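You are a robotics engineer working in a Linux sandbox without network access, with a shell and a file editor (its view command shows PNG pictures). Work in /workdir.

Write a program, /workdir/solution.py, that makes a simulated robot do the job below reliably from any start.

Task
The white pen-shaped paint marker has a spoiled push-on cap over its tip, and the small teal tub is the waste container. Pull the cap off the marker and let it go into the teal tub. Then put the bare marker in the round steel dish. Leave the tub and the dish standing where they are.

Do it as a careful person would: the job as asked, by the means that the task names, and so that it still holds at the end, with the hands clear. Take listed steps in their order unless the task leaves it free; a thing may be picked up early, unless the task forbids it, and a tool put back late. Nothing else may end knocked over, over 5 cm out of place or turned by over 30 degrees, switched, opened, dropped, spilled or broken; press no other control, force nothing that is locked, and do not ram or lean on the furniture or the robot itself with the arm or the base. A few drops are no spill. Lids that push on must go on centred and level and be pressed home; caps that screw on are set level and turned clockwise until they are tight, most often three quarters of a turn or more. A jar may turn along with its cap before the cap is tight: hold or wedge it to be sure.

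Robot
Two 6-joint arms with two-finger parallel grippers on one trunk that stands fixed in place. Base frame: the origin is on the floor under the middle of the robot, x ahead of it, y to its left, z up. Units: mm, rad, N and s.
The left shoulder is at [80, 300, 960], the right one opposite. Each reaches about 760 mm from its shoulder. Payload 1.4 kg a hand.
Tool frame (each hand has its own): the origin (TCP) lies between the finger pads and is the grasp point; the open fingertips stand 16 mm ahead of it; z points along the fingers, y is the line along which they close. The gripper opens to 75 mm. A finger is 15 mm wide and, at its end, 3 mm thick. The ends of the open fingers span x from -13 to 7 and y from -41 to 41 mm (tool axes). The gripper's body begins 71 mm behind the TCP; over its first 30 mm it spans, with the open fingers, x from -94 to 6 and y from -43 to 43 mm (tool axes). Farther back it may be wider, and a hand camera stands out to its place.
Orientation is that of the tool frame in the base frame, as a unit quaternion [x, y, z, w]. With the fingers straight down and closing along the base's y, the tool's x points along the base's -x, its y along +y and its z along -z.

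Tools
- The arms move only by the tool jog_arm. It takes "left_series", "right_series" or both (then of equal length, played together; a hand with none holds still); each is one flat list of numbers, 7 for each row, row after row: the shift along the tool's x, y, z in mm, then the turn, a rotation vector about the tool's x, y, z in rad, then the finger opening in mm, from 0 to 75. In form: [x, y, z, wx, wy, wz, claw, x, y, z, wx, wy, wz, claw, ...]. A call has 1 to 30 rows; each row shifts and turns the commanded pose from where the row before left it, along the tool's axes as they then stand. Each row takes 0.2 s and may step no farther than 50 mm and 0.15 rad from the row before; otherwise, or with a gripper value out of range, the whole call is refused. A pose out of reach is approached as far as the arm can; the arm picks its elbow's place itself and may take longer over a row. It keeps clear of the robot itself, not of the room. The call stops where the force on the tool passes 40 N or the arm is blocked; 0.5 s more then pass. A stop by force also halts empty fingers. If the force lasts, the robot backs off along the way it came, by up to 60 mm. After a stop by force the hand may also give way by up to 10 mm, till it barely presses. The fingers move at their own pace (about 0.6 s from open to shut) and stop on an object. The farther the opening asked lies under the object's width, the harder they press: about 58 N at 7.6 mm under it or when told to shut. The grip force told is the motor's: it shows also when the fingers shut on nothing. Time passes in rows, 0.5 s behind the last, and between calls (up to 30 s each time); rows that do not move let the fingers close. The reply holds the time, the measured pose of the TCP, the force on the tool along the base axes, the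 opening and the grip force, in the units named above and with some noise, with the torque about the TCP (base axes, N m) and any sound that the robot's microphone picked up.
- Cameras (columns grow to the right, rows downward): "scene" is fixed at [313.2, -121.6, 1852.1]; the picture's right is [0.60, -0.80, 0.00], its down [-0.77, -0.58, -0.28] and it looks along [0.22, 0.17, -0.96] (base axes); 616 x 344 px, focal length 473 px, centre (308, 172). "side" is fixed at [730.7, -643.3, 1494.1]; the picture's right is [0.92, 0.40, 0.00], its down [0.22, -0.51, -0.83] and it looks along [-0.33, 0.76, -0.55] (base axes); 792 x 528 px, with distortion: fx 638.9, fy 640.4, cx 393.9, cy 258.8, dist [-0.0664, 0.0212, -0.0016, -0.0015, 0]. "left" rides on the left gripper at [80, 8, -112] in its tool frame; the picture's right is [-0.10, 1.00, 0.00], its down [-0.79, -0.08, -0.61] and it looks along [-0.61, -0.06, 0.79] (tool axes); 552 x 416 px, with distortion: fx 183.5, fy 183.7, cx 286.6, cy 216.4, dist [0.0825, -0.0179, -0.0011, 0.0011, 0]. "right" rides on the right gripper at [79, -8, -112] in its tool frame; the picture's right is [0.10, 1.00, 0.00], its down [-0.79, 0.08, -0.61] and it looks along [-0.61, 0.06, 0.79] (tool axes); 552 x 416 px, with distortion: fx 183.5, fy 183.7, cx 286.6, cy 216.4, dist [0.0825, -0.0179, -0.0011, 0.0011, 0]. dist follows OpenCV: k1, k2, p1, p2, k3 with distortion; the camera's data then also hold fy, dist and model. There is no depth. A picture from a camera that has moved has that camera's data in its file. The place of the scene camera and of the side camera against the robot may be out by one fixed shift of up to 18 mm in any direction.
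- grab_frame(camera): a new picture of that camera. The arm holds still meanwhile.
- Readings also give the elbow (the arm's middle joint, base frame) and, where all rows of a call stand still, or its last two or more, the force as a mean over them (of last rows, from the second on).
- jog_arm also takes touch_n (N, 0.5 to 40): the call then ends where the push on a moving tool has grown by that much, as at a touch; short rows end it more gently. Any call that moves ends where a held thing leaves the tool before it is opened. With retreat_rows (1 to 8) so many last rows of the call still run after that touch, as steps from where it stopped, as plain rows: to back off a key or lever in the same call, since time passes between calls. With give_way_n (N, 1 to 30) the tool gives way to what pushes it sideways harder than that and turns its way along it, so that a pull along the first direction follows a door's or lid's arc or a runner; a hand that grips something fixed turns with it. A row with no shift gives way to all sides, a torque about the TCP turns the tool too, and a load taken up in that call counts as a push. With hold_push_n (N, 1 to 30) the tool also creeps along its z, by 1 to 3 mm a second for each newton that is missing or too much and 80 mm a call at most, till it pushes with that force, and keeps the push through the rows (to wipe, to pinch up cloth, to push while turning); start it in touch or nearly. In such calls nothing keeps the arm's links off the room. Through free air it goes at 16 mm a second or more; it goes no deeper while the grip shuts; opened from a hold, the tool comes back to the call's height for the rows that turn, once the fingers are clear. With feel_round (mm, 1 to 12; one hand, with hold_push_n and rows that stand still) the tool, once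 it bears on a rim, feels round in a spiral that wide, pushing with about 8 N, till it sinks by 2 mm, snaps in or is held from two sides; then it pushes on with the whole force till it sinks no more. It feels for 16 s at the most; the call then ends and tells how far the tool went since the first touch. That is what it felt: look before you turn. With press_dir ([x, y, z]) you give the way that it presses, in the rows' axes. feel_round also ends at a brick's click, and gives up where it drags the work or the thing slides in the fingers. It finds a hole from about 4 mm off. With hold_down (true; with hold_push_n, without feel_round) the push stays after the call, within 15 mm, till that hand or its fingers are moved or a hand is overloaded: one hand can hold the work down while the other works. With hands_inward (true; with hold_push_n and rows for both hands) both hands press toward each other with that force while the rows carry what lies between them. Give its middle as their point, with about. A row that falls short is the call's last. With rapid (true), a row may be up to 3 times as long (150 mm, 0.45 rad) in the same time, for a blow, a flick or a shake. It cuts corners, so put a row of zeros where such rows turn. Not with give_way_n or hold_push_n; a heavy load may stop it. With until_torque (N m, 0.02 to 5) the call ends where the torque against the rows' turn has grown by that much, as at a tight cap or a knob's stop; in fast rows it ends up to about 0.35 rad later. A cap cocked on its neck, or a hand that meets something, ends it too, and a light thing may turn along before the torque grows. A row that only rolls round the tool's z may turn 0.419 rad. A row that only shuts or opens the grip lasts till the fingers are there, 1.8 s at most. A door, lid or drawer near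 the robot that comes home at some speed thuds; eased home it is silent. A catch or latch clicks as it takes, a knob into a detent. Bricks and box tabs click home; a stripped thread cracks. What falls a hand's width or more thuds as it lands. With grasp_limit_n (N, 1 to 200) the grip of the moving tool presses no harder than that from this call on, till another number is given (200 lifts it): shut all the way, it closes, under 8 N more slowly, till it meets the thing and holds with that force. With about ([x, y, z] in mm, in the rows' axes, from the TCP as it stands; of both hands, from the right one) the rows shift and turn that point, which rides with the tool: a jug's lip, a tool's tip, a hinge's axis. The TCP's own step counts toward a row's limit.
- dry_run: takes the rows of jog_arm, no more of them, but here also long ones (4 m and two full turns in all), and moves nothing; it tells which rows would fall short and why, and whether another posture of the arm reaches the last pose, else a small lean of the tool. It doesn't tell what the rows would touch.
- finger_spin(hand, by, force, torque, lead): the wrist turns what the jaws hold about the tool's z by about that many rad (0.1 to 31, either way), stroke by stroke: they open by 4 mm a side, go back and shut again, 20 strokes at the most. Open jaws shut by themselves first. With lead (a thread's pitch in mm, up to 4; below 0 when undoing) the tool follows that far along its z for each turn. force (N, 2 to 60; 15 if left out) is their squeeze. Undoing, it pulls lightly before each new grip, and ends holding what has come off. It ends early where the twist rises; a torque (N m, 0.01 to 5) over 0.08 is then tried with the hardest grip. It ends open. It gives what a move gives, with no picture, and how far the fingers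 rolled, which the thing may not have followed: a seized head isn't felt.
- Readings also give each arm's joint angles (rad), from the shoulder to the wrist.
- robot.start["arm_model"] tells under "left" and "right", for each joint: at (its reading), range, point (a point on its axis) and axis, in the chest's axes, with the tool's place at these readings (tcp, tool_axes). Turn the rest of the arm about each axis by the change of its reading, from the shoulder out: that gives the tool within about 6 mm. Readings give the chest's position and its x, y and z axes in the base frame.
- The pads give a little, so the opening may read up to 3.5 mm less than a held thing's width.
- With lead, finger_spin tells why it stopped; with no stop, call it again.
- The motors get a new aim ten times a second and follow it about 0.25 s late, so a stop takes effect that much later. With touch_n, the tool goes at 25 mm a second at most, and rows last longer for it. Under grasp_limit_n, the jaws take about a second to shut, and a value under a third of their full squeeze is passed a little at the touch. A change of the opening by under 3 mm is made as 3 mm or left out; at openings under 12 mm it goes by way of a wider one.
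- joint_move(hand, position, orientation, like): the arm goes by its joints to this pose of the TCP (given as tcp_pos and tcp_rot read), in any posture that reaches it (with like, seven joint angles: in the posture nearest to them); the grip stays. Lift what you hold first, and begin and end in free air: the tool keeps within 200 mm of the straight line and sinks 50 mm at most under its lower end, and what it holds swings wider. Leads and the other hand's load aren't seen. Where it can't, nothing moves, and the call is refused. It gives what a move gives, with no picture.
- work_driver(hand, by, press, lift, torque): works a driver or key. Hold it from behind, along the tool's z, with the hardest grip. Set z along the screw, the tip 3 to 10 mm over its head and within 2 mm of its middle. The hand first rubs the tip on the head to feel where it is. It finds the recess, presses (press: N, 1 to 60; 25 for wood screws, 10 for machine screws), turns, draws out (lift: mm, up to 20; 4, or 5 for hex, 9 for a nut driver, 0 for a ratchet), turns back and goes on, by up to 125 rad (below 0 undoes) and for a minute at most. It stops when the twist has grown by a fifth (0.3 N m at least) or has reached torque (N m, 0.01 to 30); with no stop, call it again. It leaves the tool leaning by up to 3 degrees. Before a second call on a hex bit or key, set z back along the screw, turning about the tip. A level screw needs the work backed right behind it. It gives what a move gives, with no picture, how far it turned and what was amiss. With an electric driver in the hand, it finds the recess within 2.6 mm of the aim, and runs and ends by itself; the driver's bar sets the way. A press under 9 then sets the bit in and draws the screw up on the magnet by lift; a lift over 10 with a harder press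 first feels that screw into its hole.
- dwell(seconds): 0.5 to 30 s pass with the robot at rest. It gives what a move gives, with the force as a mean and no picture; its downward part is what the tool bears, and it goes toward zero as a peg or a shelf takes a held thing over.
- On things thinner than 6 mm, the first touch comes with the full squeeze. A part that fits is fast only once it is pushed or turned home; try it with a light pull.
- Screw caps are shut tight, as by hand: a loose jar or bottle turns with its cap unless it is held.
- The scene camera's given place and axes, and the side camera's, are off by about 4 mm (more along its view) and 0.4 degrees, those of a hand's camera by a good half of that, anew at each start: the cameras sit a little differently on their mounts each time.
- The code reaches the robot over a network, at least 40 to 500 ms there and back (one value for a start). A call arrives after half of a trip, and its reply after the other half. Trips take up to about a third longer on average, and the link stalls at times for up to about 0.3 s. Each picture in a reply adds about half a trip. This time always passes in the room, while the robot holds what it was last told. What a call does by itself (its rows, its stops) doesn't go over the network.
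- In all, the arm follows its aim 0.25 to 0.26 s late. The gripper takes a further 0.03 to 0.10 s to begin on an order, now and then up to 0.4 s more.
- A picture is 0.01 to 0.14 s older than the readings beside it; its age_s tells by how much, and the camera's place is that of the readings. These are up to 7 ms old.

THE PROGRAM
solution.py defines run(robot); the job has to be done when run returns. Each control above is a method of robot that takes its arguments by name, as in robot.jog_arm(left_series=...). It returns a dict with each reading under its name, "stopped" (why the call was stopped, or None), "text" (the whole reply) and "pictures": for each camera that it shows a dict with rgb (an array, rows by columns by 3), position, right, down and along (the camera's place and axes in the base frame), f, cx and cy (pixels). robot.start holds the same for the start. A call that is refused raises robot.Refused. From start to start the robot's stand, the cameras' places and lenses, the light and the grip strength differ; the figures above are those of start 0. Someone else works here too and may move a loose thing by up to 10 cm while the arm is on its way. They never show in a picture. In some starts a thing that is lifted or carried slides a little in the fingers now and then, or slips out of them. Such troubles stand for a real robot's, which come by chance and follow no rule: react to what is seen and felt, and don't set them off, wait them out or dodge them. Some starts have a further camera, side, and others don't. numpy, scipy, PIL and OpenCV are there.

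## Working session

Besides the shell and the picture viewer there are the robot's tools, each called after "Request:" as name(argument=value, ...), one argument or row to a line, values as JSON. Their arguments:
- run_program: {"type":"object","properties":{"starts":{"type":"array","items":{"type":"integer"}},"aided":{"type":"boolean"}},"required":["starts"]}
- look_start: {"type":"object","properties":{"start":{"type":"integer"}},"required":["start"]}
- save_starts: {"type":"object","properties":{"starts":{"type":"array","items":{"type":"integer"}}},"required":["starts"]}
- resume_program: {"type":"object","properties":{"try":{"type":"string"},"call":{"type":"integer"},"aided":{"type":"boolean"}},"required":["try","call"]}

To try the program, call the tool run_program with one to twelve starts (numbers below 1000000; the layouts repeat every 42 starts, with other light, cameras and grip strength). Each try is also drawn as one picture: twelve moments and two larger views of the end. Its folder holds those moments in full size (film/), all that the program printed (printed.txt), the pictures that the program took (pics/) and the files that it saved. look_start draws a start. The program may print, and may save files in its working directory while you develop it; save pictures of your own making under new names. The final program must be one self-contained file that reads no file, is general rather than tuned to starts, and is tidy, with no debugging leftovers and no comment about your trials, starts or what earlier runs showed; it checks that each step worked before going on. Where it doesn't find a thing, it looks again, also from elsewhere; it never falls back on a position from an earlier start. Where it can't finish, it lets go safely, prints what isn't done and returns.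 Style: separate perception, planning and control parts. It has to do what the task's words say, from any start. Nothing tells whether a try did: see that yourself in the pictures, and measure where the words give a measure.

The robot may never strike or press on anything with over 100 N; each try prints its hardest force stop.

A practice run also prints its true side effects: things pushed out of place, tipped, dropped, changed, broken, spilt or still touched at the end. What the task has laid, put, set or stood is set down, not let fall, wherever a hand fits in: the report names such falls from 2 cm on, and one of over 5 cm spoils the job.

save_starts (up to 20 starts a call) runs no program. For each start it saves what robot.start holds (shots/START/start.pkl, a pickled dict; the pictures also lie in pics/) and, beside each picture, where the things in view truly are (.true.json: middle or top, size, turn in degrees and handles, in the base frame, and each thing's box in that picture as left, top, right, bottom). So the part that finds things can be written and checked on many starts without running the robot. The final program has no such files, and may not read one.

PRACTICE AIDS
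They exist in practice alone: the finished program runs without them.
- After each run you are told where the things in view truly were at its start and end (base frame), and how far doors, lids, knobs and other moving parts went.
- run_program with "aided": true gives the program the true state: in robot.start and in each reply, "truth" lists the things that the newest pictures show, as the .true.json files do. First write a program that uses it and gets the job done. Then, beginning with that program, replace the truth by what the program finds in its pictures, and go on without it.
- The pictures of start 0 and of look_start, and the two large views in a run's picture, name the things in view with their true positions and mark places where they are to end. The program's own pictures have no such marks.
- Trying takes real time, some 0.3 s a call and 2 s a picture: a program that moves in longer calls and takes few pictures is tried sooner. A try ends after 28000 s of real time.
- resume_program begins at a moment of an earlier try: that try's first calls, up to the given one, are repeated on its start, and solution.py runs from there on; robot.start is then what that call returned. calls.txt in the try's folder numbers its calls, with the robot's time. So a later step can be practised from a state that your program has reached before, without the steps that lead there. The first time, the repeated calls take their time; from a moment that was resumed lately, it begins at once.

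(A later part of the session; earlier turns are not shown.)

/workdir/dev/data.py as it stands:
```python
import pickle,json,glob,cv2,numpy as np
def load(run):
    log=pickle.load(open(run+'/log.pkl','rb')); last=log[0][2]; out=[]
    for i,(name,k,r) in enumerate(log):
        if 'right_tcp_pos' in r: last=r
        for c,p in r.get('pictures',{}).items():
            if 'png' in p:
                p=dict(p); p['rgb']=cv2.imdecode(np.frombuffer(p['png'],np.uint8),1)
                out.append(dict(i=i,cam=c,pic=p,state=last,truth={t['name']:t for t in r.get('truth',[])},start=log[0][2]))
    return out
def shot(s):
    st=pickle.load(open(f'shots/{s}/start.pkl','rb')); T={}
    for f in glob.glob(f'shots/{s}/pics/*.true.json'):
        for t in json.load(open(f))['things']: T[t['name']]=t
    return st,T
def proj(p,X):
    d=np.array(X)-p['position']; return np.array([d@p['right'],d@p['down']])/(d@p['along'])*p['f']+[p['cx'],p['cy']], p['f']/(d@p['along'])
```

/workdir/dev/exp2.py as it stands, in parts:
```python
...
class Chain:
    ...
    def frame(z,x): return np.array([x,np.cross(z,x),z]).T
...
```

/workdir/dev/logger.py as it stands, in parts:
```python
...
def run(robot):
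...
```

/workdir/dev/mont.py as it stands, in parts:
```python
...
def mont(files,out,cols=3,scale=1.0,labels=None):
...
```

View /workdir/dev/m1.png

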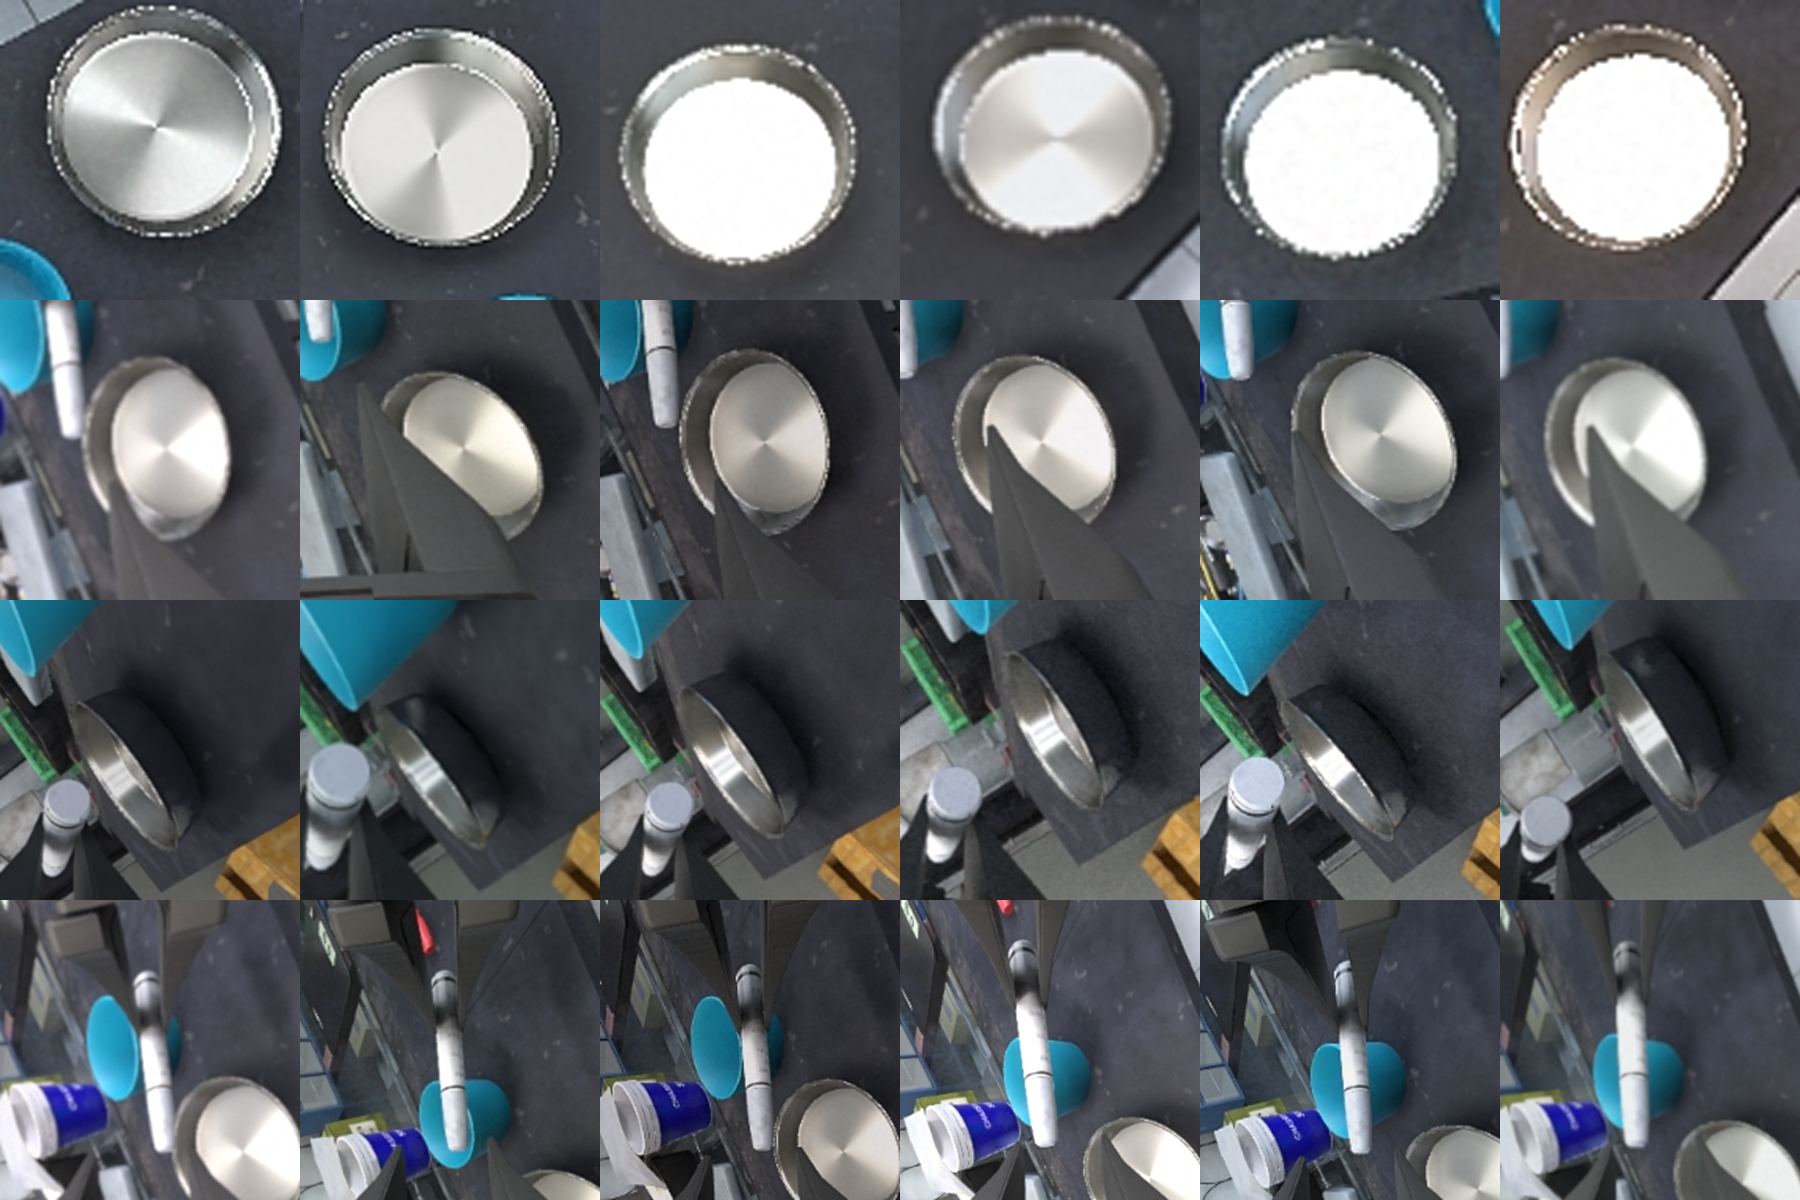

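```bash
cd /workdir; mkdir -p src; cat > src/a_head.py <<'E'
"""Pull the cap off the paint marker, let it go into the teal tub, and lay the marker in the dish.

Perception fits the outlines of the known shapes to the pictures.  Planning picks hand poses that
the arms reach and that keep clear of the things.  Control moves the arms and corrects their
readings by what the hand cameras see.  The job at the end looks, picks the next step and checks it.
Lengths are in mm and angles in rad; poses are 4x4 matrices.
"""
import itertools
from dataclasses import dataclass

import cv2
import numpy as np
from scipy.spatial.transform import Rotation

BENCH_Z = 900.0
X, Y, UP = np.eye(3)
DEG = np.pi / 180
SIDES = ("left", "right")


# ======================================================================================
# Geometry
# ======================================================================================

def unit(v):
    return v / (np.linalg.norm(v, axis=-1, keepdims=True) + 1e-12)


def turn(vector):
    """Rotation matrix of a rotation vector."""
    return cv2.Rodrigues(np.asarray(vector, float))[0]


def turn_vector(matrix):
    return Rotation.from_matrix(matrix).as_rotvec()


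def pose(rotation=np.eye(3), position=np.zeros(3)):
    result = np.eye(4)
    result[:3, :3], result[:3, 3] = rotation, position
    return result


def inverse(frame):
    return pose(frame[:3, :3].T, -frame[:3, :3].T @ frame[:3, 3])


def carry(frame, points):
    return points @ frame[:3, :3].T + frame[:3, 3]


def shifted(frame, shift):
    return pose(frame[:3, :3], frame[:3, 3] + shift)


def turn_about(point, vector):
    rotation = turn(vector)
    return pose(rotation, point - rotation @ point)


def gap(start, end):
    """Shift and rotation vector (outer axes) that lead from one pose to another."""
    return np.r_[end[:3, 3] - start[:3, 3], turn_vector(end[:3, :3] @ start[:3, :3].T)]


def heading(angle):
    return np.array([np.cos(angle), np.sin(angle), 0.0])


def axes_along(axis, toward=UP):
    """Columns: the direction square to `axis` that is nearest to `toward`, a third one, `axis`."""
    first = toward - axis * (toward @ axis)
    first = unit(first if np.linalg.norm(first) > 1e-6 else np.cross(axis, Y))
    return np.column_stack([first, np.cross(axis, first), axis])


def grid(*values):
    return np.stack(np.meshgrid(*values, indexing="ij"), -1).reshape(-1, len(values)).astype(float)


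def spread(limit, step):
    return step * np.arange(-int(limit / step), int(limit / step) + 1)


@dataclass(frozen=True)
class Shape:
    """A solid of revolution: (place along the axis, radius) corners, and where dark rings run."""
    name: str
    tone: str
    profile: tuple
    rings: tuple = ()
    floor: tuple = None

    @property
    def length(self):
        return self.profile[-1][0]

    @property
    def radius(self):
        return max(r for _, r in self.profile)

    def radius_at(self, along):
        places, radii = zip(*self.profile)
        return np.interp(along, places, radii, left=-1.0, right=-1.0)


CAPPED = Shape("capped marker", "white",
               ((0, 7.6), (1, 8.5), (86, 8.5), (87, 8.8), (102, 8.8), (126, 7.0), (127.5, 6.0)), (6.5, 86.0))
BARE = Shape("bare marker", "white", ((0, 7.6), (1, 8.5), (86, 8.5), (86.5, 6.5), (110, 3.0)), (6.5,))
CAP = Shape("cap", "white", ((0, 8.8), (15.5, 8.8), (39.5, 7.0), (41, 6.0)))
TUB = Shape("teal tub", "teal", ((0, 42.0), (70, 50.0)))
DISH = Shape("steel dish", "white", ((0, 63.0), (42, 75.0)), floor=(2.0, 60.0))
SEAM = CAPPED.length - CAP.length


@dataclass(frozen=True)
class Body:
    """A shape at a place: the middle of its first end, and its axis."""
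    shape: Shape
    origin: np.ndarray
    axis: np.ndarray

    def at(self, along):
        return self.origin + np.multiply.outer(along, self.axis)

    @property
    def middle(self):
        return self.at(self.shape.length / 2)

    def moved(self, frame):
        return Body(self.shape, carry(frame, self.origin), frame[:3, :3] @ self.axis)

    def reversed(self):
        return Body(self.shape, self.at(self.shape.length), -self.axis)

    def cylindrical(self, points):
        """Each point's place along the axis and its distance from it."""
        along = (points - self.origin) @ self.axis
        return along, np.linalg.norm(points - self.at(along), axis=-1)


def resting(shape, middle, angle=0.0):
    """A vessel standing, or a pen part lying, on the bench."""
    if shape in (TUB, DISH):
        return Body(shape, np.array([middle[0], middle[1], BENCH_Z]), UP)
    centre = np.array([middle[0], middle[1], BENCH_Z + shape.radius])
    return Body(shape, centre - heading(angle) * shape.length / 2, heading(angle))

E
cat > src/b_see.py <<'E'

# ======================================================================================
# Perception
# ======================================================================================

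class View:
    """One picture with its camera; `correction` moves the camera from its given place."""

    def __init__(self, picture, correction=np.eye(4)):
        axes = np.array([picture["right"], picture["down"], picture["along"]], float).T
        self.camera = correction @ pose(Rotation.from_matrix(axes).as_matrix(), picture["position"])
        self.focal = np.array([picture["f"], picture.get("fy", picture["f"])], float)
        self.centre = np.array([picture["cx"], picture["cy"]], float) - 0.5
        self.dist = np.asarray(picture.get("dist", np.zeros(5)), float)
        red, green, blue = np.moveaxis(np.asarray(picture["rgb"], np.float32), 2, 0)
        cool = np.minimum(green, blue)
        self.tones = {"white": cv2.GaussianBlur(np.minimum(cool, red), (0, 0), 0.6),
                      "teal": cv2.GaussianBlur(np.maximum(cool - red, 0), (0, 0), 0.6)}
        self.clear = np.ones(red.shape, np.float32)

    @property
    def eye(self):
        return self.camera[:3, 3]

    def pixel_size(self, points):
        return np.linalg.norm(points - self.eye, axis=-1) / self.focal[0]

    def project(self, points):
        local = (points - self.eye) @ self.camera[:3, :3]
        depth = np.maximum(local[..., 2], 1e-3)
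        x, y = local[..., 0] / depth, local[..., 1] / depth
        r2 = np.minimum(x * x + y * y, 4.5)
        k1, k2, p1, p2, k3 = self.dist
        gain = 1 + r2 * (k1 + r2 * (k2 + r2 * k3))
        xy = np.clip(x * y, -3, 3)
        u = x * gain + 2 * p1 * xy + p2 * (r2 + 2 * np.minimum(x * x, r2))
        v = y * gain + 2 * p2 * xy + p1 * (r2 + 2 * np.minimum(y * y, r2))
        return np.clip(np.stack([u, v], -1) * self.focal + self.centre, -3000, 3000)

    def sample(self, image, points):
        """The image's values at 3D points; NaN outside of the picture."""
        pixels = self.project(points).astype(np.float32).reshape(-1, 2)
        count = len(pixels)
        pixels = np.resize(pixels, (count // 256 + 1, 256, 2))
        values = cv2.remap(image, pixels, None, cv2.INTER_LINEAR, borderValue=np.nan)
        return values.ravel()[:count].reshape(points.shape[:-1])

    def shows(self, points):
        return self.sample(self.clear, points) > 0.99

    def hide(self, blocks):
        """Marks as hidden what lies behind these convex blocks (arrays of corner points)."""
        for corners in blocks:
            corners = corners[(corners - self.eye) @ self.camera[:3, 2] > 15]
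            if len(corners) > 2:
                cv2.fillConvexPoly(self.clear, cv2.convexHull(self.project(corners).astype(np.int32)), 0)


def outline(body, eye, spacing):
    """Points of a body's edges as seen from `eye`, their outward normals, and which are dark rings."""
    shape = body.shape
    first, second, axis = axes_along(body.axis, unit(eye - body.origin)).T
    height, distance = body.cylindrical(eye)
    points, normals, is_ring = [], [], []

    def spokes(angles):
        return np.outer(np.cos(angles), first) + np.outer(np.sin(angles), second)

    def circle(along, radius):
        count = max(12, int(2 * np.pi * radius / spacing))
        out = spokes((np.arange(count) + 0.5) * 2 * np.pi / count)
        on = body.at(along) + radius * out
        normal = unit(np.cross(np.cross(axis, out), on - eye))
        return on, out, normal * np.sign(np.sum(normal * out, 1, keepdims=True) + 1e-9)

    def add(on, normal, ring=False):
        points.append(on), normals.append(normal), is_ring.append(np.full(len(on), ring))

    if shape.floor:
        add(*circle(*shape.profile[-1])[::2])
        on, _, normal = circle(*shape.floor)
        at_rim = on + (eye - on) * (shape.length - shape.floor[0]) / max(height - shape.floor[0], 1.0)
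        seen = body.cylindrical(at_rim)[1] < shape.radius - 4
        add(on[seen], normal[seen])
        return np.vstack(points), np.vstack(normals), np.concatenate(is_ring)

    slopes = [-np.pi / 2]
    for (s0, r0), (s1, r1) in zip(shape.profile, shape.profile[1:]):
        slopes.append(np.arctan2(r0 - r1, s1 - s0))
        count = int(round((s1 - s0) / spacing))
        cosine = (r0 - np.tan(slopes[-1]) * (height - s0)) / max(distance, 1e-6)
        if count and abs(cosine) < 1:
            along = s0 + (np.arange(count) + 0.5) * (s1 - s0) / count
            for out in spokes(np.array([1, -1]) * np.arccos(cosine)):
                normal = np.cos(slopes[-1]) * out + np.sin(slopes[-1]) * axis
                add(body.at(along) + np.outer(shape.radius_at(along), out), np.tile(normal, (count, 1)))
    slopes.append(np.pi / 2)
    for corner, low, high in zip(shape.profile, slopes, slopes[1:]):
        on, _, normal = circle(*corner)
        slope = np.arcsin(np.clip(normal @ axis, -1, 1))
        add(on[(slope >= low) & (slope < high)], normal[(slope >= low) & (slope < high)])
    for along in shape.rings:
        on, out, normal = circle(along, shape.radius_at(along))
        seen = np.sum(out * unit(eye - on), 1) > 0.45
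        add(on[seen], normal[seen], True)
    points, normals, is_ring = np.vstack(points), np.vstack(normals), np.concatenate(is_ring)
    probes = points[:, None] + unit(eye - points)[:, None] * spread(shape.length, 6.0)[:, None]
    along, off = body.cylindrical(probes)
    free = is_ring | ~np.any(off < shape.radius_at(along) - 0.4, 1)
    return points[free], normals[free], is_ring[free]


def contrast(inside, outside):
    return (inside - outside) / (inside + outside + 30)


def sweep(view, body, shifts, step):
    """How well the body's outline matches the picture after each shift (some `step` apart)."""
    spacing = (body.shape.length + 4 * body.shape.radius) / 28
    points, normals, is_ring = outline(body, view.eye - np.mean(shifts, 0), spacing)
    points, normals = points[~is_ring], normals[~is_ring]
    width = max(0.7 * step, 1.2 * view.pixel_size(body.middle + np.mean(shifts, 0)))
    points = points + shifts[:, None]
    tone = view.tones[body.shape.tone]
    step_up = contrast(view.sample(tone, points - normals * width), view.sample(tone, points + normals * width))
    score = np.where(view.shows(points) & np.isfinite(step_up), np.tanh(step_up / 0.25), 0.2)
    return score.mean(1)


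def find_edges(view, body, span):
    """Outline points with the offset along their normal to the picture's nearest clear edge."""
    size = view.pixel_size(body.middle)
    spacing = max(1.5 * size, (body.shape.length + 4 * body.shape.radius) / 70)
    points, normals, is_ring = outline(body, view.eye, spacing)
    size = view.pixel_size(points)
    ticks = spread(span + 2, 0.5)
    probes = points[:, None] + normals[:, None] * (size[:, None] * ticks)[..., None]
    values = view.sample(view.tones[body.shape.tone], probes)
    usable = np.isfinite(values).all(1) & view.shows(points) & view.shows(points + normals * 2 * size[:, None])
    points, normals, is_ring, size, values = (a[usable] for a in (points, normals, is_ring, size, values))
    inner, outer, rim = values[:, 2:-6], values[:, 6:-2], np.minimum(values[:, :-8], values[:, 8:])
    response = np.where(is_ring[:, None], rim - values[:, 4:-4], inner - outer)
    ticks = ticks[4:-4]
    rows = np.arange(len(points))
    best = np.argmax(response * np.exp(-0.5 * (ticks / span) ** 2), 1)
    best = np.clip(best, 1, len(ticks) - 2)
    for _ in range(2):
        best = np.clip(best + np.argmax(response[rows[:, None], best[:, None] + [-1, 0, 1]], 1) - 1, 1, len(ticks) - 2)
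    before, peak, after = (response[rows, best + k] for k in (-1, 0, 1))
    offset = ticks[best] + np.clip(0.25 * (before - after) / np.minimum(before - 2 * peak + after, -1e-6), -0.3, 0.3)
    strength = np.clip((peak / (inner + outer + 30)[rows, best] - 0.02) / 0.1, 0, 1)
    return points, normals, is_ring, size, offset, strength


@dataclass
class Fit:
    motion: np.ndarray      # takes the guessed bodies to where the picture has them
    bodies: list
    support: list           # for each body, the share of its visible outline that met an edge
    visible: list           # for each body, the share of its outline that the picture can show


def fit(view, bodies, shift_doubt, turn_doubt, pivot=None, axes=np.eye(3), spans=(5, 3, 2, 2), start=np.eye(4)):
    """Moves the bodies as one so that their outlines lie on the picture's edges.

    The doubts say how far they may shift along, and turn about, the columns of `axes`.
    """
    pivot = bodies[0].middle if pivot is None else pivot
    doubt = np.r_[np.broadcast_to(shift_doubt, 3), np.broadcast_to(turn_doubt, 3)]
    prior = np.zeros((7, 7))
    prior[:3, :3], prior[3:6, 3:6], prior[6, 6] = axes.T, axes.T, 1
    prior /= np.r_[doubt, 0.15][:, None]
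    motion = start
    for span in spans:
        edges = [find_edges(view, body.moved(motion), span) for body in bodies]
        points, normals, is_ring, size, offset, strength = (np.concatenate(part) for part in zip(*edges))
        centre = carry(motion, pivot)
        design = np.column_stack([normals / size[:, None], np.cross(points - centre, normals) / size[:, None], ~is_ring])
        so_far = np.r_[centre - pivot, turn_vector(motion[:3, :3]), 0]
        change, scale = np.zeros(7), float(span)
        for _ in range(6):
            weight = strength * (1 + 2 * is_ring) / (1 + ((offset - design @ change) / scale) ** 2) ** 2
            change = np.linalg.solve(design.T @ (design * weight[:, None]) + prior.T @ prior,
                                     design.T @ (weight * offset) - prior.T @ prior @ so_far)
            scale = max(0.7 * scale, 0.8)
        motion = shifted(turn_about(centre, change[3:6]), change[:3]) @ motion
    met = (np.abs(offset - design @ change) < 1.0) * strength
    support, visible = [], []
    bodies = [body.moved(motion) for body in bodies]
    for body, share in zip(bodies, np.split(met, np.cumsum([len(e[0]) for e in edges])[:-1])):
        support.append(float(share.sum() / max(len(share), 10)))
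        visible.append(float(view.shows(outline(body, view.eye, body.shape.radius / 2)[0]).mean()))
    return Fit(motion, bodies, support, visible)

E
cat > dev/lib.py <<'E'
import sys,glob; sys.path.insert(0,'dev')
exec(''.join(open(f).read() for f in sorted(glob.glob('src/*.py'))))
from data import *; from mont import mont
np.set_printoptions(precision=1,suppress=True,linewidth=200)
def truths(T):
    B={}
    if 'teal wash tub' in T: B['tub']=resting(TUB,T['teal wash tub']['centre'])
    if 'steel parts dish' in T: B['dish']=resting(DISH,T['steel parts dish']['centre'])
    if 'paint marker' in T and 'marker cap' in T:
        m=np.array(T['paint marker']['centre']); d=np.array(T['marker cap']['centre'])-m
        if abs(np.linalg.norm(d)-52)<3:
            a=unit(d)
            if abs(m[2]-909)<1.1: a=heading(np.radians(T['paint marker']['yaw']+90)); m[2]=908.7
            B['marker']=Body(CAPPED,m-55*a,a)
    return B
def draw(view,rgb,bodies,z=2,col=(0,0,255),im=None):
    if im is None:
        im=cv2.resize(np.ascontiguousarray(rgb[...,::-1]),None,fx=z,fy=z,interpolation=cv2.INTER_CUBIC)
        m=cv2.resize(view.clear,None,fx=z,fy=z)<0.5; im[m]=im[m]*0.7+np.array([0,60,0])
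    for b in bodies:
        P,N,r=outline(b,view.eye,max(b.shape.radius/10,2))
        for (u,v),k in zip((view.project(P)+0.5)*z-0.5,r): cv2.circle(im,(int(round(u)),int(round(v))),1,(0,255,255) if k else col,-1)
    return im
E
cat > dev/t1.py <<'E'
exec(open('dev/lib.py').read())
import time
ims=[]
for s in range(0,60):
    st,T=shot(s); B=truths(T)
    for cam in ('side',):
        v=View(st['pictures'][cam]); bs=list(B.values())
        sh=grid(spread(28,4),spread(28,4),[0]); sc=sum(sweep(v,b,sh,4) for b in bs)
        t=time.time(); f=fit(v,bs,15,0.5*DEG,start=pose(position=sh[sc.argmax()]))
        if s in (0,5,6):
            im=draw(v,st['pictures'][cam]['rgb'],f.bodies,4)
            for b in f.bodies:
                u,w=(v.project(b.middle)*4).astype(int); im2=cv2.copyMakeBorder(im,300,300,300,300,0); ims.append(im2[w+80:w+520,u+40:u+560])
        if s<10: print(s,f.bodies[0].origin-bs[0].origin,np.array(f.support)*100,time.time()-t)
mont(ims,'dev/m1.png',3)
E
python3 dev/t1.py
```

```text
0 [2.1 6.8 9.4] [77.5 67.9 95.8] 0.17889690399169922
1 [-4.4 10.1  0.7] [92.8 69.7 97.4] 0.02689647674560547
2 [-1.5 -3.5  9.4] [94.6 70.2 97.5] 0.038709163665771484
3 [ 3.6 -3.7  1.8] [88.3 70.5 95.2] 0.0341184139251709
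4 [-3.1 -4.2 15.3] [100.   70.   77.5] 0.03473329544067383
5 [-5.2 -7.1  8.1] [85.8 60.3 92.2] 0.1834416389465332
6 [-10.9   2.1   7.4] [81.1 58.1 93.8] 0.16231131553649902
7 [9.1 1.5 6.3] [93.7 51.8 94.9] 0.03469657897949219
8 [-2.3  3.   4.5] [84.7 70.4 95.8] 0.035240888595581055
9 [ 7.2 -0.9 11.1] [98.2 70.3 72.2] 0.034423828125
```

View /workdir/dev/m1.png

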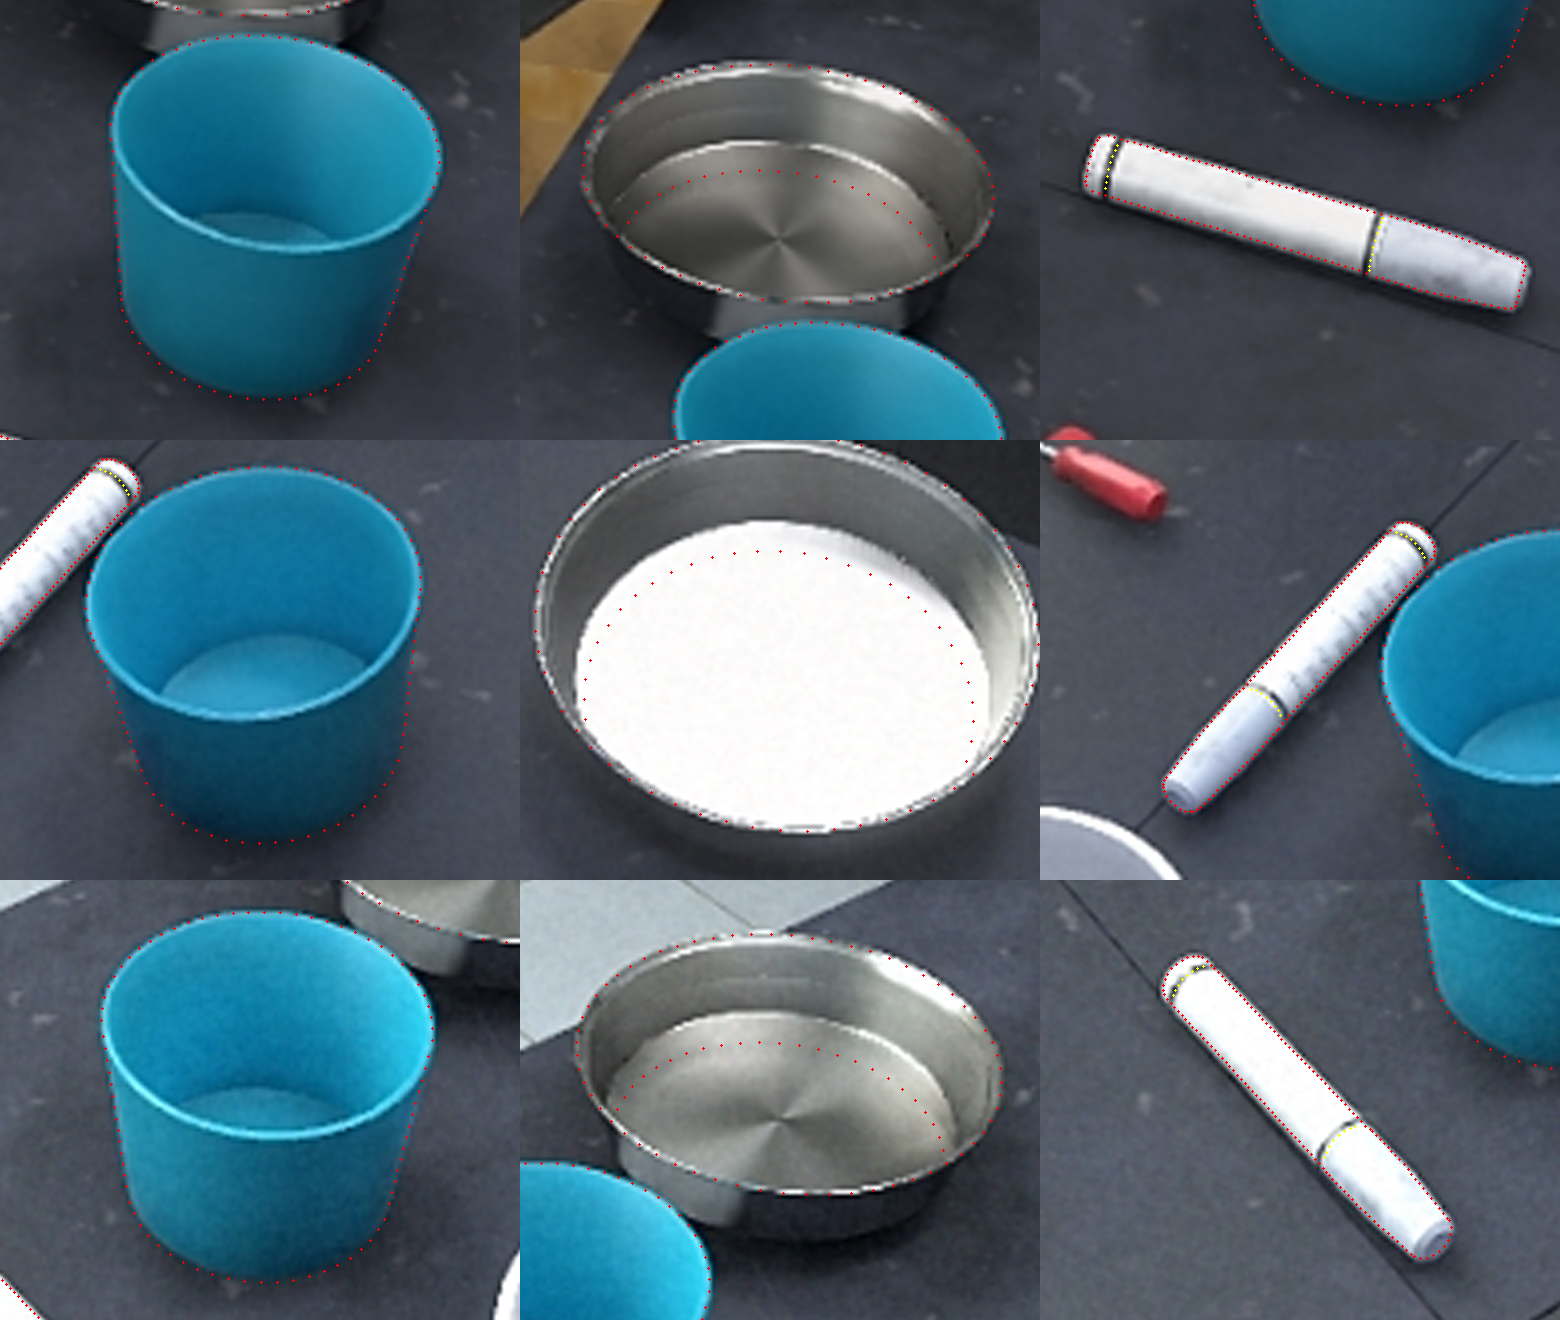

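```bash
cd /workdir; ls; ls src dev runs | head -100; cat src/a_head.py; cat src/b_see.py
```

```text
dev
pics
runs
shots
solution.py
src
start0
dev:
data.py
exp1.py
exp2.py
ident.py
inhand.py
kin.py
lib.py
logger.py
m1.png
m2.png
mont.py
summ.py
t1.py
z.py

runs:
004_start6
005_start3
005_start6
006_start0
006_start3
006_start6
007_start1
007_start10
007_start11
007_start12
007_start13
007_start14
007_start2
007_start4
007_start5
007_start7
007_start8
007_start9
008_start16
008_start17
008_start19
008_start21
008_start23
008_start25
008_start28
008_start31
008_start34
008_start37
008_start40
008_start55

src:
a_head.py
b_see.py
"""Pull the cap off the paint marker, let it go into the teal tub, and lay the marker in the dish.

Perception fits the outlines of the known shapes to the pictures.  Planning picks hand poses that
the arms reach and that keep clear of the things.  Control moves the arms and corrects their
readings by what the hand cameras see.  The job at the end looks, picks the next step and checks it.
Lengths are in mm and angles in rad; poses are 4x4 matrices.
"""
import itertools
from dataclasses import dataclass

import cv2
import numpy as np
from scipy.spatial.transform import Rotation

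BENCH_Z = 900.0
X, Y, UP = np.eye(3)
DEG = np.pi / 180
SIDES = ("left", "right")


# ======================================================================================
# Geometry
# ======================================================================================

def unit(v):
    return v / (np.linalg.norm(v, axis=-1, keepdims=True) + 1e-12)


def turn(vector):
    """Rotation matrix of a rotation vector."""
    return cv2.Rodrigues(np.asarray(vector, float))[0]


def turn_vector(matrix):
    return Rotation.from_matrix(matrix).as_rotvec()


def pose(rotation=np.eye(3), position=np.zeros(3)):
    result = np.eye(4)
    result[:3, :3], result[:3, 3] = rotation, position
    return result


def inverse(frame):
    return pose(frame[:3, :3].T, -frame[:3, :3].T @ frame[:3, 3])


def carry(frame, points):
    return points @ frame[:3, :3].T + frame[:3, 3]


def shifted(frame, shift):
    return pose(frame[:3, :3], frame[:3, 3] + shift)


def turn_about(point, vector):
    rotation = turn(vector)
    return pose(rotation, point - rotation @ point)


def gap(start, end):
    """Shift and rotation vector (outer axes) that lead from one pose to another."""
    return np.r_[end[:3, 3] - start[:3, 3], turn_vector(end[:3, :3] @ start[:3, :3].T)]


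def heading(angle):
    return np.array([np.cos(angle), np.sin(angle), 0.0])


def axes_along(axis, toward=UP):
    """Columns: the direction square to `axis` that is nearest to `toward`, a third one, `axis`."""
    first = toward - axis * (toward @ axis)
    first = unit(first if np.linalg.norm(first) > 1e-6 else np.cross(axis, Y))
    return np.column_stack([first, np.cross(axis, first), axis])


def grid(*values):
    return np.stack(np.meshgrid(*values, indexing="ij"), -1).reshape(-1, len(values)).astype(float)


def spread(limit, step):
    return step * np.arange(-int(limit / step), int(limit / step) + 1)


@dataclass(frozen=True)
class Shape:
    """A solid of revolution: (place along the axis, radius) corners, and where dark rings run."""
    name: str
    tone: str
    profile: tuple
    rings: tuple = ()
    floor: tuple = None

    @property
    def length(self):
        return self.profile[-1][0]

    @property
    def radius(self):
        return max(r for _, r in self.profile)

    def radius_at(self, along):
        places, radii = zip(*self.profile)
        return np.interp(along, places, radii, left=-1.0, right=-1.0)


CAPPED = Shape("capped marker", "white",
               ((0, 7.6), (1, 8.5), (86, 8.5), (87, 8.8), (102, 8.8), (126, 7.0), (127.5, 6.0)), (6.5, 86.0))
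BARE = Shape("bare marker", "white", ((0, 7.6), (1, 8.5), (86, 8.5), (86.5, 6.5), (110, 3.0)), (6.5,))
CAP = Shape("cap", "white", ((0, 8.8), (15.5, 8.8), (39.5, 7.0), (41, 6.0)))
TUB = Shape("teal tub", "teal", ((0, 42.0), (70, 50.0)))
DISH = Shape("steel dish", "white", ((0, 63.0), (42, 75.0)), floor=(2.0, 60.0))
SEAM = CAPPED.length - CAP.length


@dataclass(frozen=True)
class Body:
    """A shape at a place: the middle of its first end, and its axis."""
    shape: Shape
    origin: np.ndarray
    axis: np.ndarray

    def at(self, along):
        return self.origin + np.multiply.outer(along, self.axis)

    @property
    def middle(self):
        return self.at(self.shape.length / 2)

    def moved(self, frame):
        return Body(self.shape, carry(frame, self.origin), frame[:3, :3] @ self.axis)

    def reversed(self):
        return Body(self.shape, self.at(self.shape.length), -self.axis)

    def cylindrical(self, points):
        """Each point's place along the axis and its distance from it."""
        along = (points - self.origin) @ self.axis
        return along, np.linalg.norm(points - self.at(along), axis=-1)


def resting(shape, middle, angle=0.0):
    """A vessel standing, or a pen part lying, on the bench."""
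    if shape in (TUB, DISH):
        return Body(shape, np.array([middle[0], middle[1], BENCH_Z]), UP)
    centre = np.array([middle[0], middle[1], BENCH_Z + shape.radius])
    return Body(shape, centre - heading(angle) * shape.length / 2, heading(angle))


# ======================================================================================
# Perception
# ======================================================================================

class View:
    """One picture with its camera; `correction` moves the camera from its given place."""

    def __init__(self, picture, correction=np.eye(4)):
        axes = np.array([picture["right"], picture["down"], picture["along"]], float).T
        self.camera = correction @ pose(Rotation.from_matrix(axes).as_matrix(), picture["position"])
        self.focal = np.array([picture["f"], picture.get("fy", picture["f"])], float)
        self.centre = np.array([picture["cx"], picture["cy"]], float) - 0.5
        self.dist = np.asarray(picture.get("dist", np.zeros(5)), float)
        red, green, blue = np.moveaxis(np.asarray(picture["rgb"], np.float32), 2, 0)
        cool = np.minimum(green, blue)
        self.tones = {"white": cv2.GaussianBlur(np.minimum(cool, red), (0, 0), 0.6),
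                      "teal": cv2.GaussianBlur(np.maximum(cool - red, 0), (0, 0), 0.6)}
        self.clear = np.ones(red.shape, np.float32)

    @property
    def eye(self):
        return self.camera[:3, 3]

    def pixel_size(self, points):
        return np.linalg.norm(points - self.eye, axis=-1) / self.focal[0]

    def project(self, points):
        local = (points - self.eye) @ self.camera[:3, :3]
        depth = np.maximum(local[..., 2], 1e-3)
        x, y = local[..., 0] / depth, local[..., 1] / depth
        r2 = np.minimum(x * x + y * y, 4.5)
        k1, k2, p1, p2, k3 = self.dist
        gain = 1 + r2 * (k1 + r2 * (k2 + r2 * k3))
        xy = np.clip(x * y, -3, 3)
        u = x * gain + 2 * p1 * xy + p2 * (r2 + 2 * np.minimum(x * x, r2))
        v = y * gain + 2 * p2 * xy + p1 * (r2 + 2 * np.minimum(y * y, r2))
        return np.clip(np.stack([u, v], -1) * self.focal + self.centre, -3000, 3000)

    def sample(self, image, points):
        """The image's values at 3D points; NaN outside of the picture."""
        pixels = self.project(points).astype(np.float32).reshape(-1, 2)
        count = len(pixels)
        pixels = np.resize(pixels, (count // 256 + 1, 256, 2))
        values = cv2.remap(image, pixels, None, cv2.INTER_LINEAR, borderValue=np.nan)
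        return values.ravel()[:count].reshape(points.shape[:-1])

    def shows(self, points):
        return self.sample(self.clear, points) > 0.99

    def hide(self, blocks):
        """Marks as hidden what lies behind these convex blocks (arrays of corner points)."""
        for corners in blocks:
            corners = corners[(corners - self.eye) @ self.camera[:3, 2] > 15]
            if len(corners) > 2:
                cv2.fillConvexPoly(self.clear, cv2.convexHull(self.project(corners).astype(np.int32)), 0)


def outline(body, eye, spacing):
    """Points of a body's edges as seen from `eye`, their outward normals, and which are dark rings."""
    shape = body.shape
    first, second, axis = axes_along(body.axis, unit(eye - body.origin)).T
    height, distance = body.cylindrical(eye)
    points, normals, is_ring = [], [], []

    def spokes(angles):
        return np.outer(np.cos(angles), first) + np.outer(np.sin(angles), second)

    def circle(along, radius):
        count = max(12, int(2 * np.pi * radius / spacing))
        out = spokes((np.arange(count) + 0.5) * 2 * np.pi / count)
        on = body.at(along) + radius * out
        normal = unit(np.cross(np.cross(axis, out), on - eye))
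        return on, out, normal * np.sign(np.sum(normal * out, 1, keepdims=True) + 1e-9)

    def add(on, normal, ring=False):
        points.append(on), normals.append(normal), is_ring.append(np.full(len(on), ring))

    if shape.floor:
        add(*circle(*shape.profile[-1])[::2])
        on, _, normal = circle(*shape.floor)
        at_rim = on + (eye - on) * (shape.length - shape.floor[0]) / max(height - shape.floor[0], 1.0)
        seen = body.cylindrical(at_rim)[1] < shape.radius - 4
        add(on[seen], normal[seen])
        return np.vstack(points), np.vstack(normals), np.concatenate(is_ring)

    slopes = [-np.pi / 2]
    for (s0, r0), (s1, r1) in zip(shape.profile, shape.profile[1:]):
        slopes.append(np.arctan2(r0 - r1, s1 - s0))
        count = int(round((s1 - s0) / spacing))
        cosine = (r0 - np.tan(slopes[-1]) * (height - s0)) / max(distance, 1e-6)
        if count and abs(cosine) < 1:
            along = s0 + (np.arange(count) + 0.5) * (s1 - s0) / count
            for out in spokes(np.array([1, -1]) * np.arccos(cosine)):
                normal = np.cos(slopes[-1]) * out + np.sin(slopes[-1]) * axis
                add(body.at(along) + np.outer(shape.radius_at(along), out), np.tile(normal, (count, 1)))
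    slopes.append(np.pi / 2)
    for corner, low, high in zip(shape.profile, slopes, slopes[1:]):
        on, _, normal = circle(*corner)
        slope = np.arcsin(np.clip(normal @ axis, -1, 1))
        add(on[(slope >= low) & (slope < high)], normal[(slope >= low) & (slope < high)])
    for along in shape.rings:
        on, out, normal = circle(along, shape.radius_at(along))
        seen = np.sum(out * unit(eye - on), 1) > 0.45
        add(on[seen], normal[seen], True)
    points, normals, is_ring = np.vstack(points), np.vstack(normals), np.concatenate(is_ring)
    probes = points[:, None] + unit(eye - points)[:, None] * spread(shape.length, 6.0)[:, None]
    along, off = body.cylindrical(probes)
    free = is_ring | ~np.any(off < shape.radius_at(along) - 0.4, 1)
    return points[free], normals[free], is_ring[free]


def contrast(inside, outside):
    return (inside - outside) / (inside + outside + 30)


def sweep(view, body, shifts, step):
    """How well the body's outline matches the picture after each shift (some `step` apart)."""
    spacing = (body.shape.length + 4 * body.shape.radius) / 28
    points, normals, is_ring = outline(body, view.eye - np.mean(shifts, 0), spacing)
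    points, normals = points[~is_ring], normals[~is_ring]
    width = max(0.7 * step, 1.2 * view.pixel_size(body.middle + np.mean(shifts, 0)))
    points = points + shifts[:, None]
    tone = view.tones[body.shape.tone]
    step_up = contrast(view.sample(tone, points - normals * width), view.sample(tone, points + normals * width))
    score = np.where(view.shows(points) & np.isfinite(step_up), np.tanh(step_up / 0.25), 0.2)
    return score.mean(1)


def find_edges(view, body, span):
    """Outline points with the offset along their normal to the picture's nearest clear edge."""
    size = view.pixel_size(body.middle)
    spacing = max(1.5 * size, (body.shape.length + 4 * body.shape.radius) / 70)
    points, normals, is_ring = outline(body, view.eye, spacing)
    size = view.pixel_size(points)
    ticks = spread(span + 2, 0.5)
    probes = points[:, None] + normals[:, None] * (size[:, None] * ticks)[..., None]
    values = view.sample(view.tones[body.shape.tone], probes)
    usable = np.isfinite(values).all(1) & view.shows(points) & view.shows(points + normals * 2 * size[:, None])
    points, normals, is_ring, size, values = (a[usable] for a in (points, normals, is_ring, size, values))
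    inner, outer, rim = values[:, 2:-6], values[:, 6:-2], np.minimum(values[:, :-8], values[:, 8:])
    response = np.where(is_ring[:, None], rim - values[:, 4:-4], inner - outer)
    ticks = ticks[4:-4]
    rows = np.arange(len(points))
    best = np.argmax(response * np.exp(-0.5 * (ticks / span) ** 2), 1)
    best = np.clip(best, 1, len(ticks) - 2)
    for _ in range(2):
        best = np.clip(best + np.argmax(response[rows[:, None], best[:, None] + [-1, 0, 1]], 1) - 1, 1, len(ticks) - 2)
    before, peak, after = (response[rows, best + k] for k in (-1, 0, 1))
    offset = ticks[best] + np.clip(0.25 * (before - after) / np.minimum(before - 2 * peak + after, -1e-6), -0.3, 0.3)
    strength = np.clip((peak / (inner + outer + 30)[rows, best] - 0.02) / 0.1, 0, 1)
    return points, normals, is_ring, size, offset, strength


@dataclass
class Fit:
    motion: np.ndarray      # takes the guessed bodies to where the picture has them
    bodies: list
    support: list           # for each body, the share of its visible outline that met an edge
    visible: list           # for each body, the share of its outline that the picture can show


def fit(view, bodies, shift_doubt, turn_doubt, pivot=None, axes=np.eye(3), spans=(5, 3, 2, 2), start=np.eye(4)):
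    """Moves the bodies as one so that their outlines lie on the picture's edges.

    The doubts say how far they may shift along, and turn about, the columns of `axes`.
    """
    pivot = bodies[0].middle if pivot is None else pivot
    doubt = np.r_[np.broadcast_to(shift_doubt, 3), np.broadcast_to(turn_doubt, 3)]
    prior = np.zeros((7, 7))
    prior[:3, :3], prior[3:6, 3:6], prior[6, 6] = axes.T, axes.T, 1
    prior /= np.r_[doubt, 0.15][:, None]
    motion = start
    for span in spans:
        edges = [find_edges(view, body.moved(motion), span) for body in bodies]
        points, normals, is_ring, size, offset, strength = (np.concatenate(part) for part in zip(*edges))
        centre = carry(motion, pivot)
        design = np.column_stack([normals / size[:, None], np.cross(points - centre, normals) / size[:, None], ~is_ring])
        so_far = np.r_[centre - pivot, turn_vector(motion[:3, :3]), 0]
        change, scale = np.zeros(7), float(span)
        for _ in range(6):
            weight = strength * (1 + 2 * is_ring) / (1 + ((offset - design @ change) / scale) ** 2) ** 2
            change = np.linalg.solve(design.T @ (design * weight[:, None]) + prior.T @ prior,
                                     design.T @ (weight * offset) - prior.T @ prior @ so_far)
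            scale = max(0.7 * scale, 0.8)
        motion = shifted(turn_about(centre, change[3:6]), change[:3]) @ motion
    met = (np.abs(offset - design @ change) < 1.0) * strength
    support, visible = [], []
    bodies = [body.moved(motion) for body in bodies]
    for body, share in zip(bodies, np.split(met, np.cumsum([len(e[0]) for e in edges])[:-1])):
        support.append(float(share.sum() / max(len(share), 10)))
        visible.append(float(view.shows(outline(body, view.eye, body.shape.radius / 2)[0]).mean()))
    return Fit(motion, bodies, support, visible)
```

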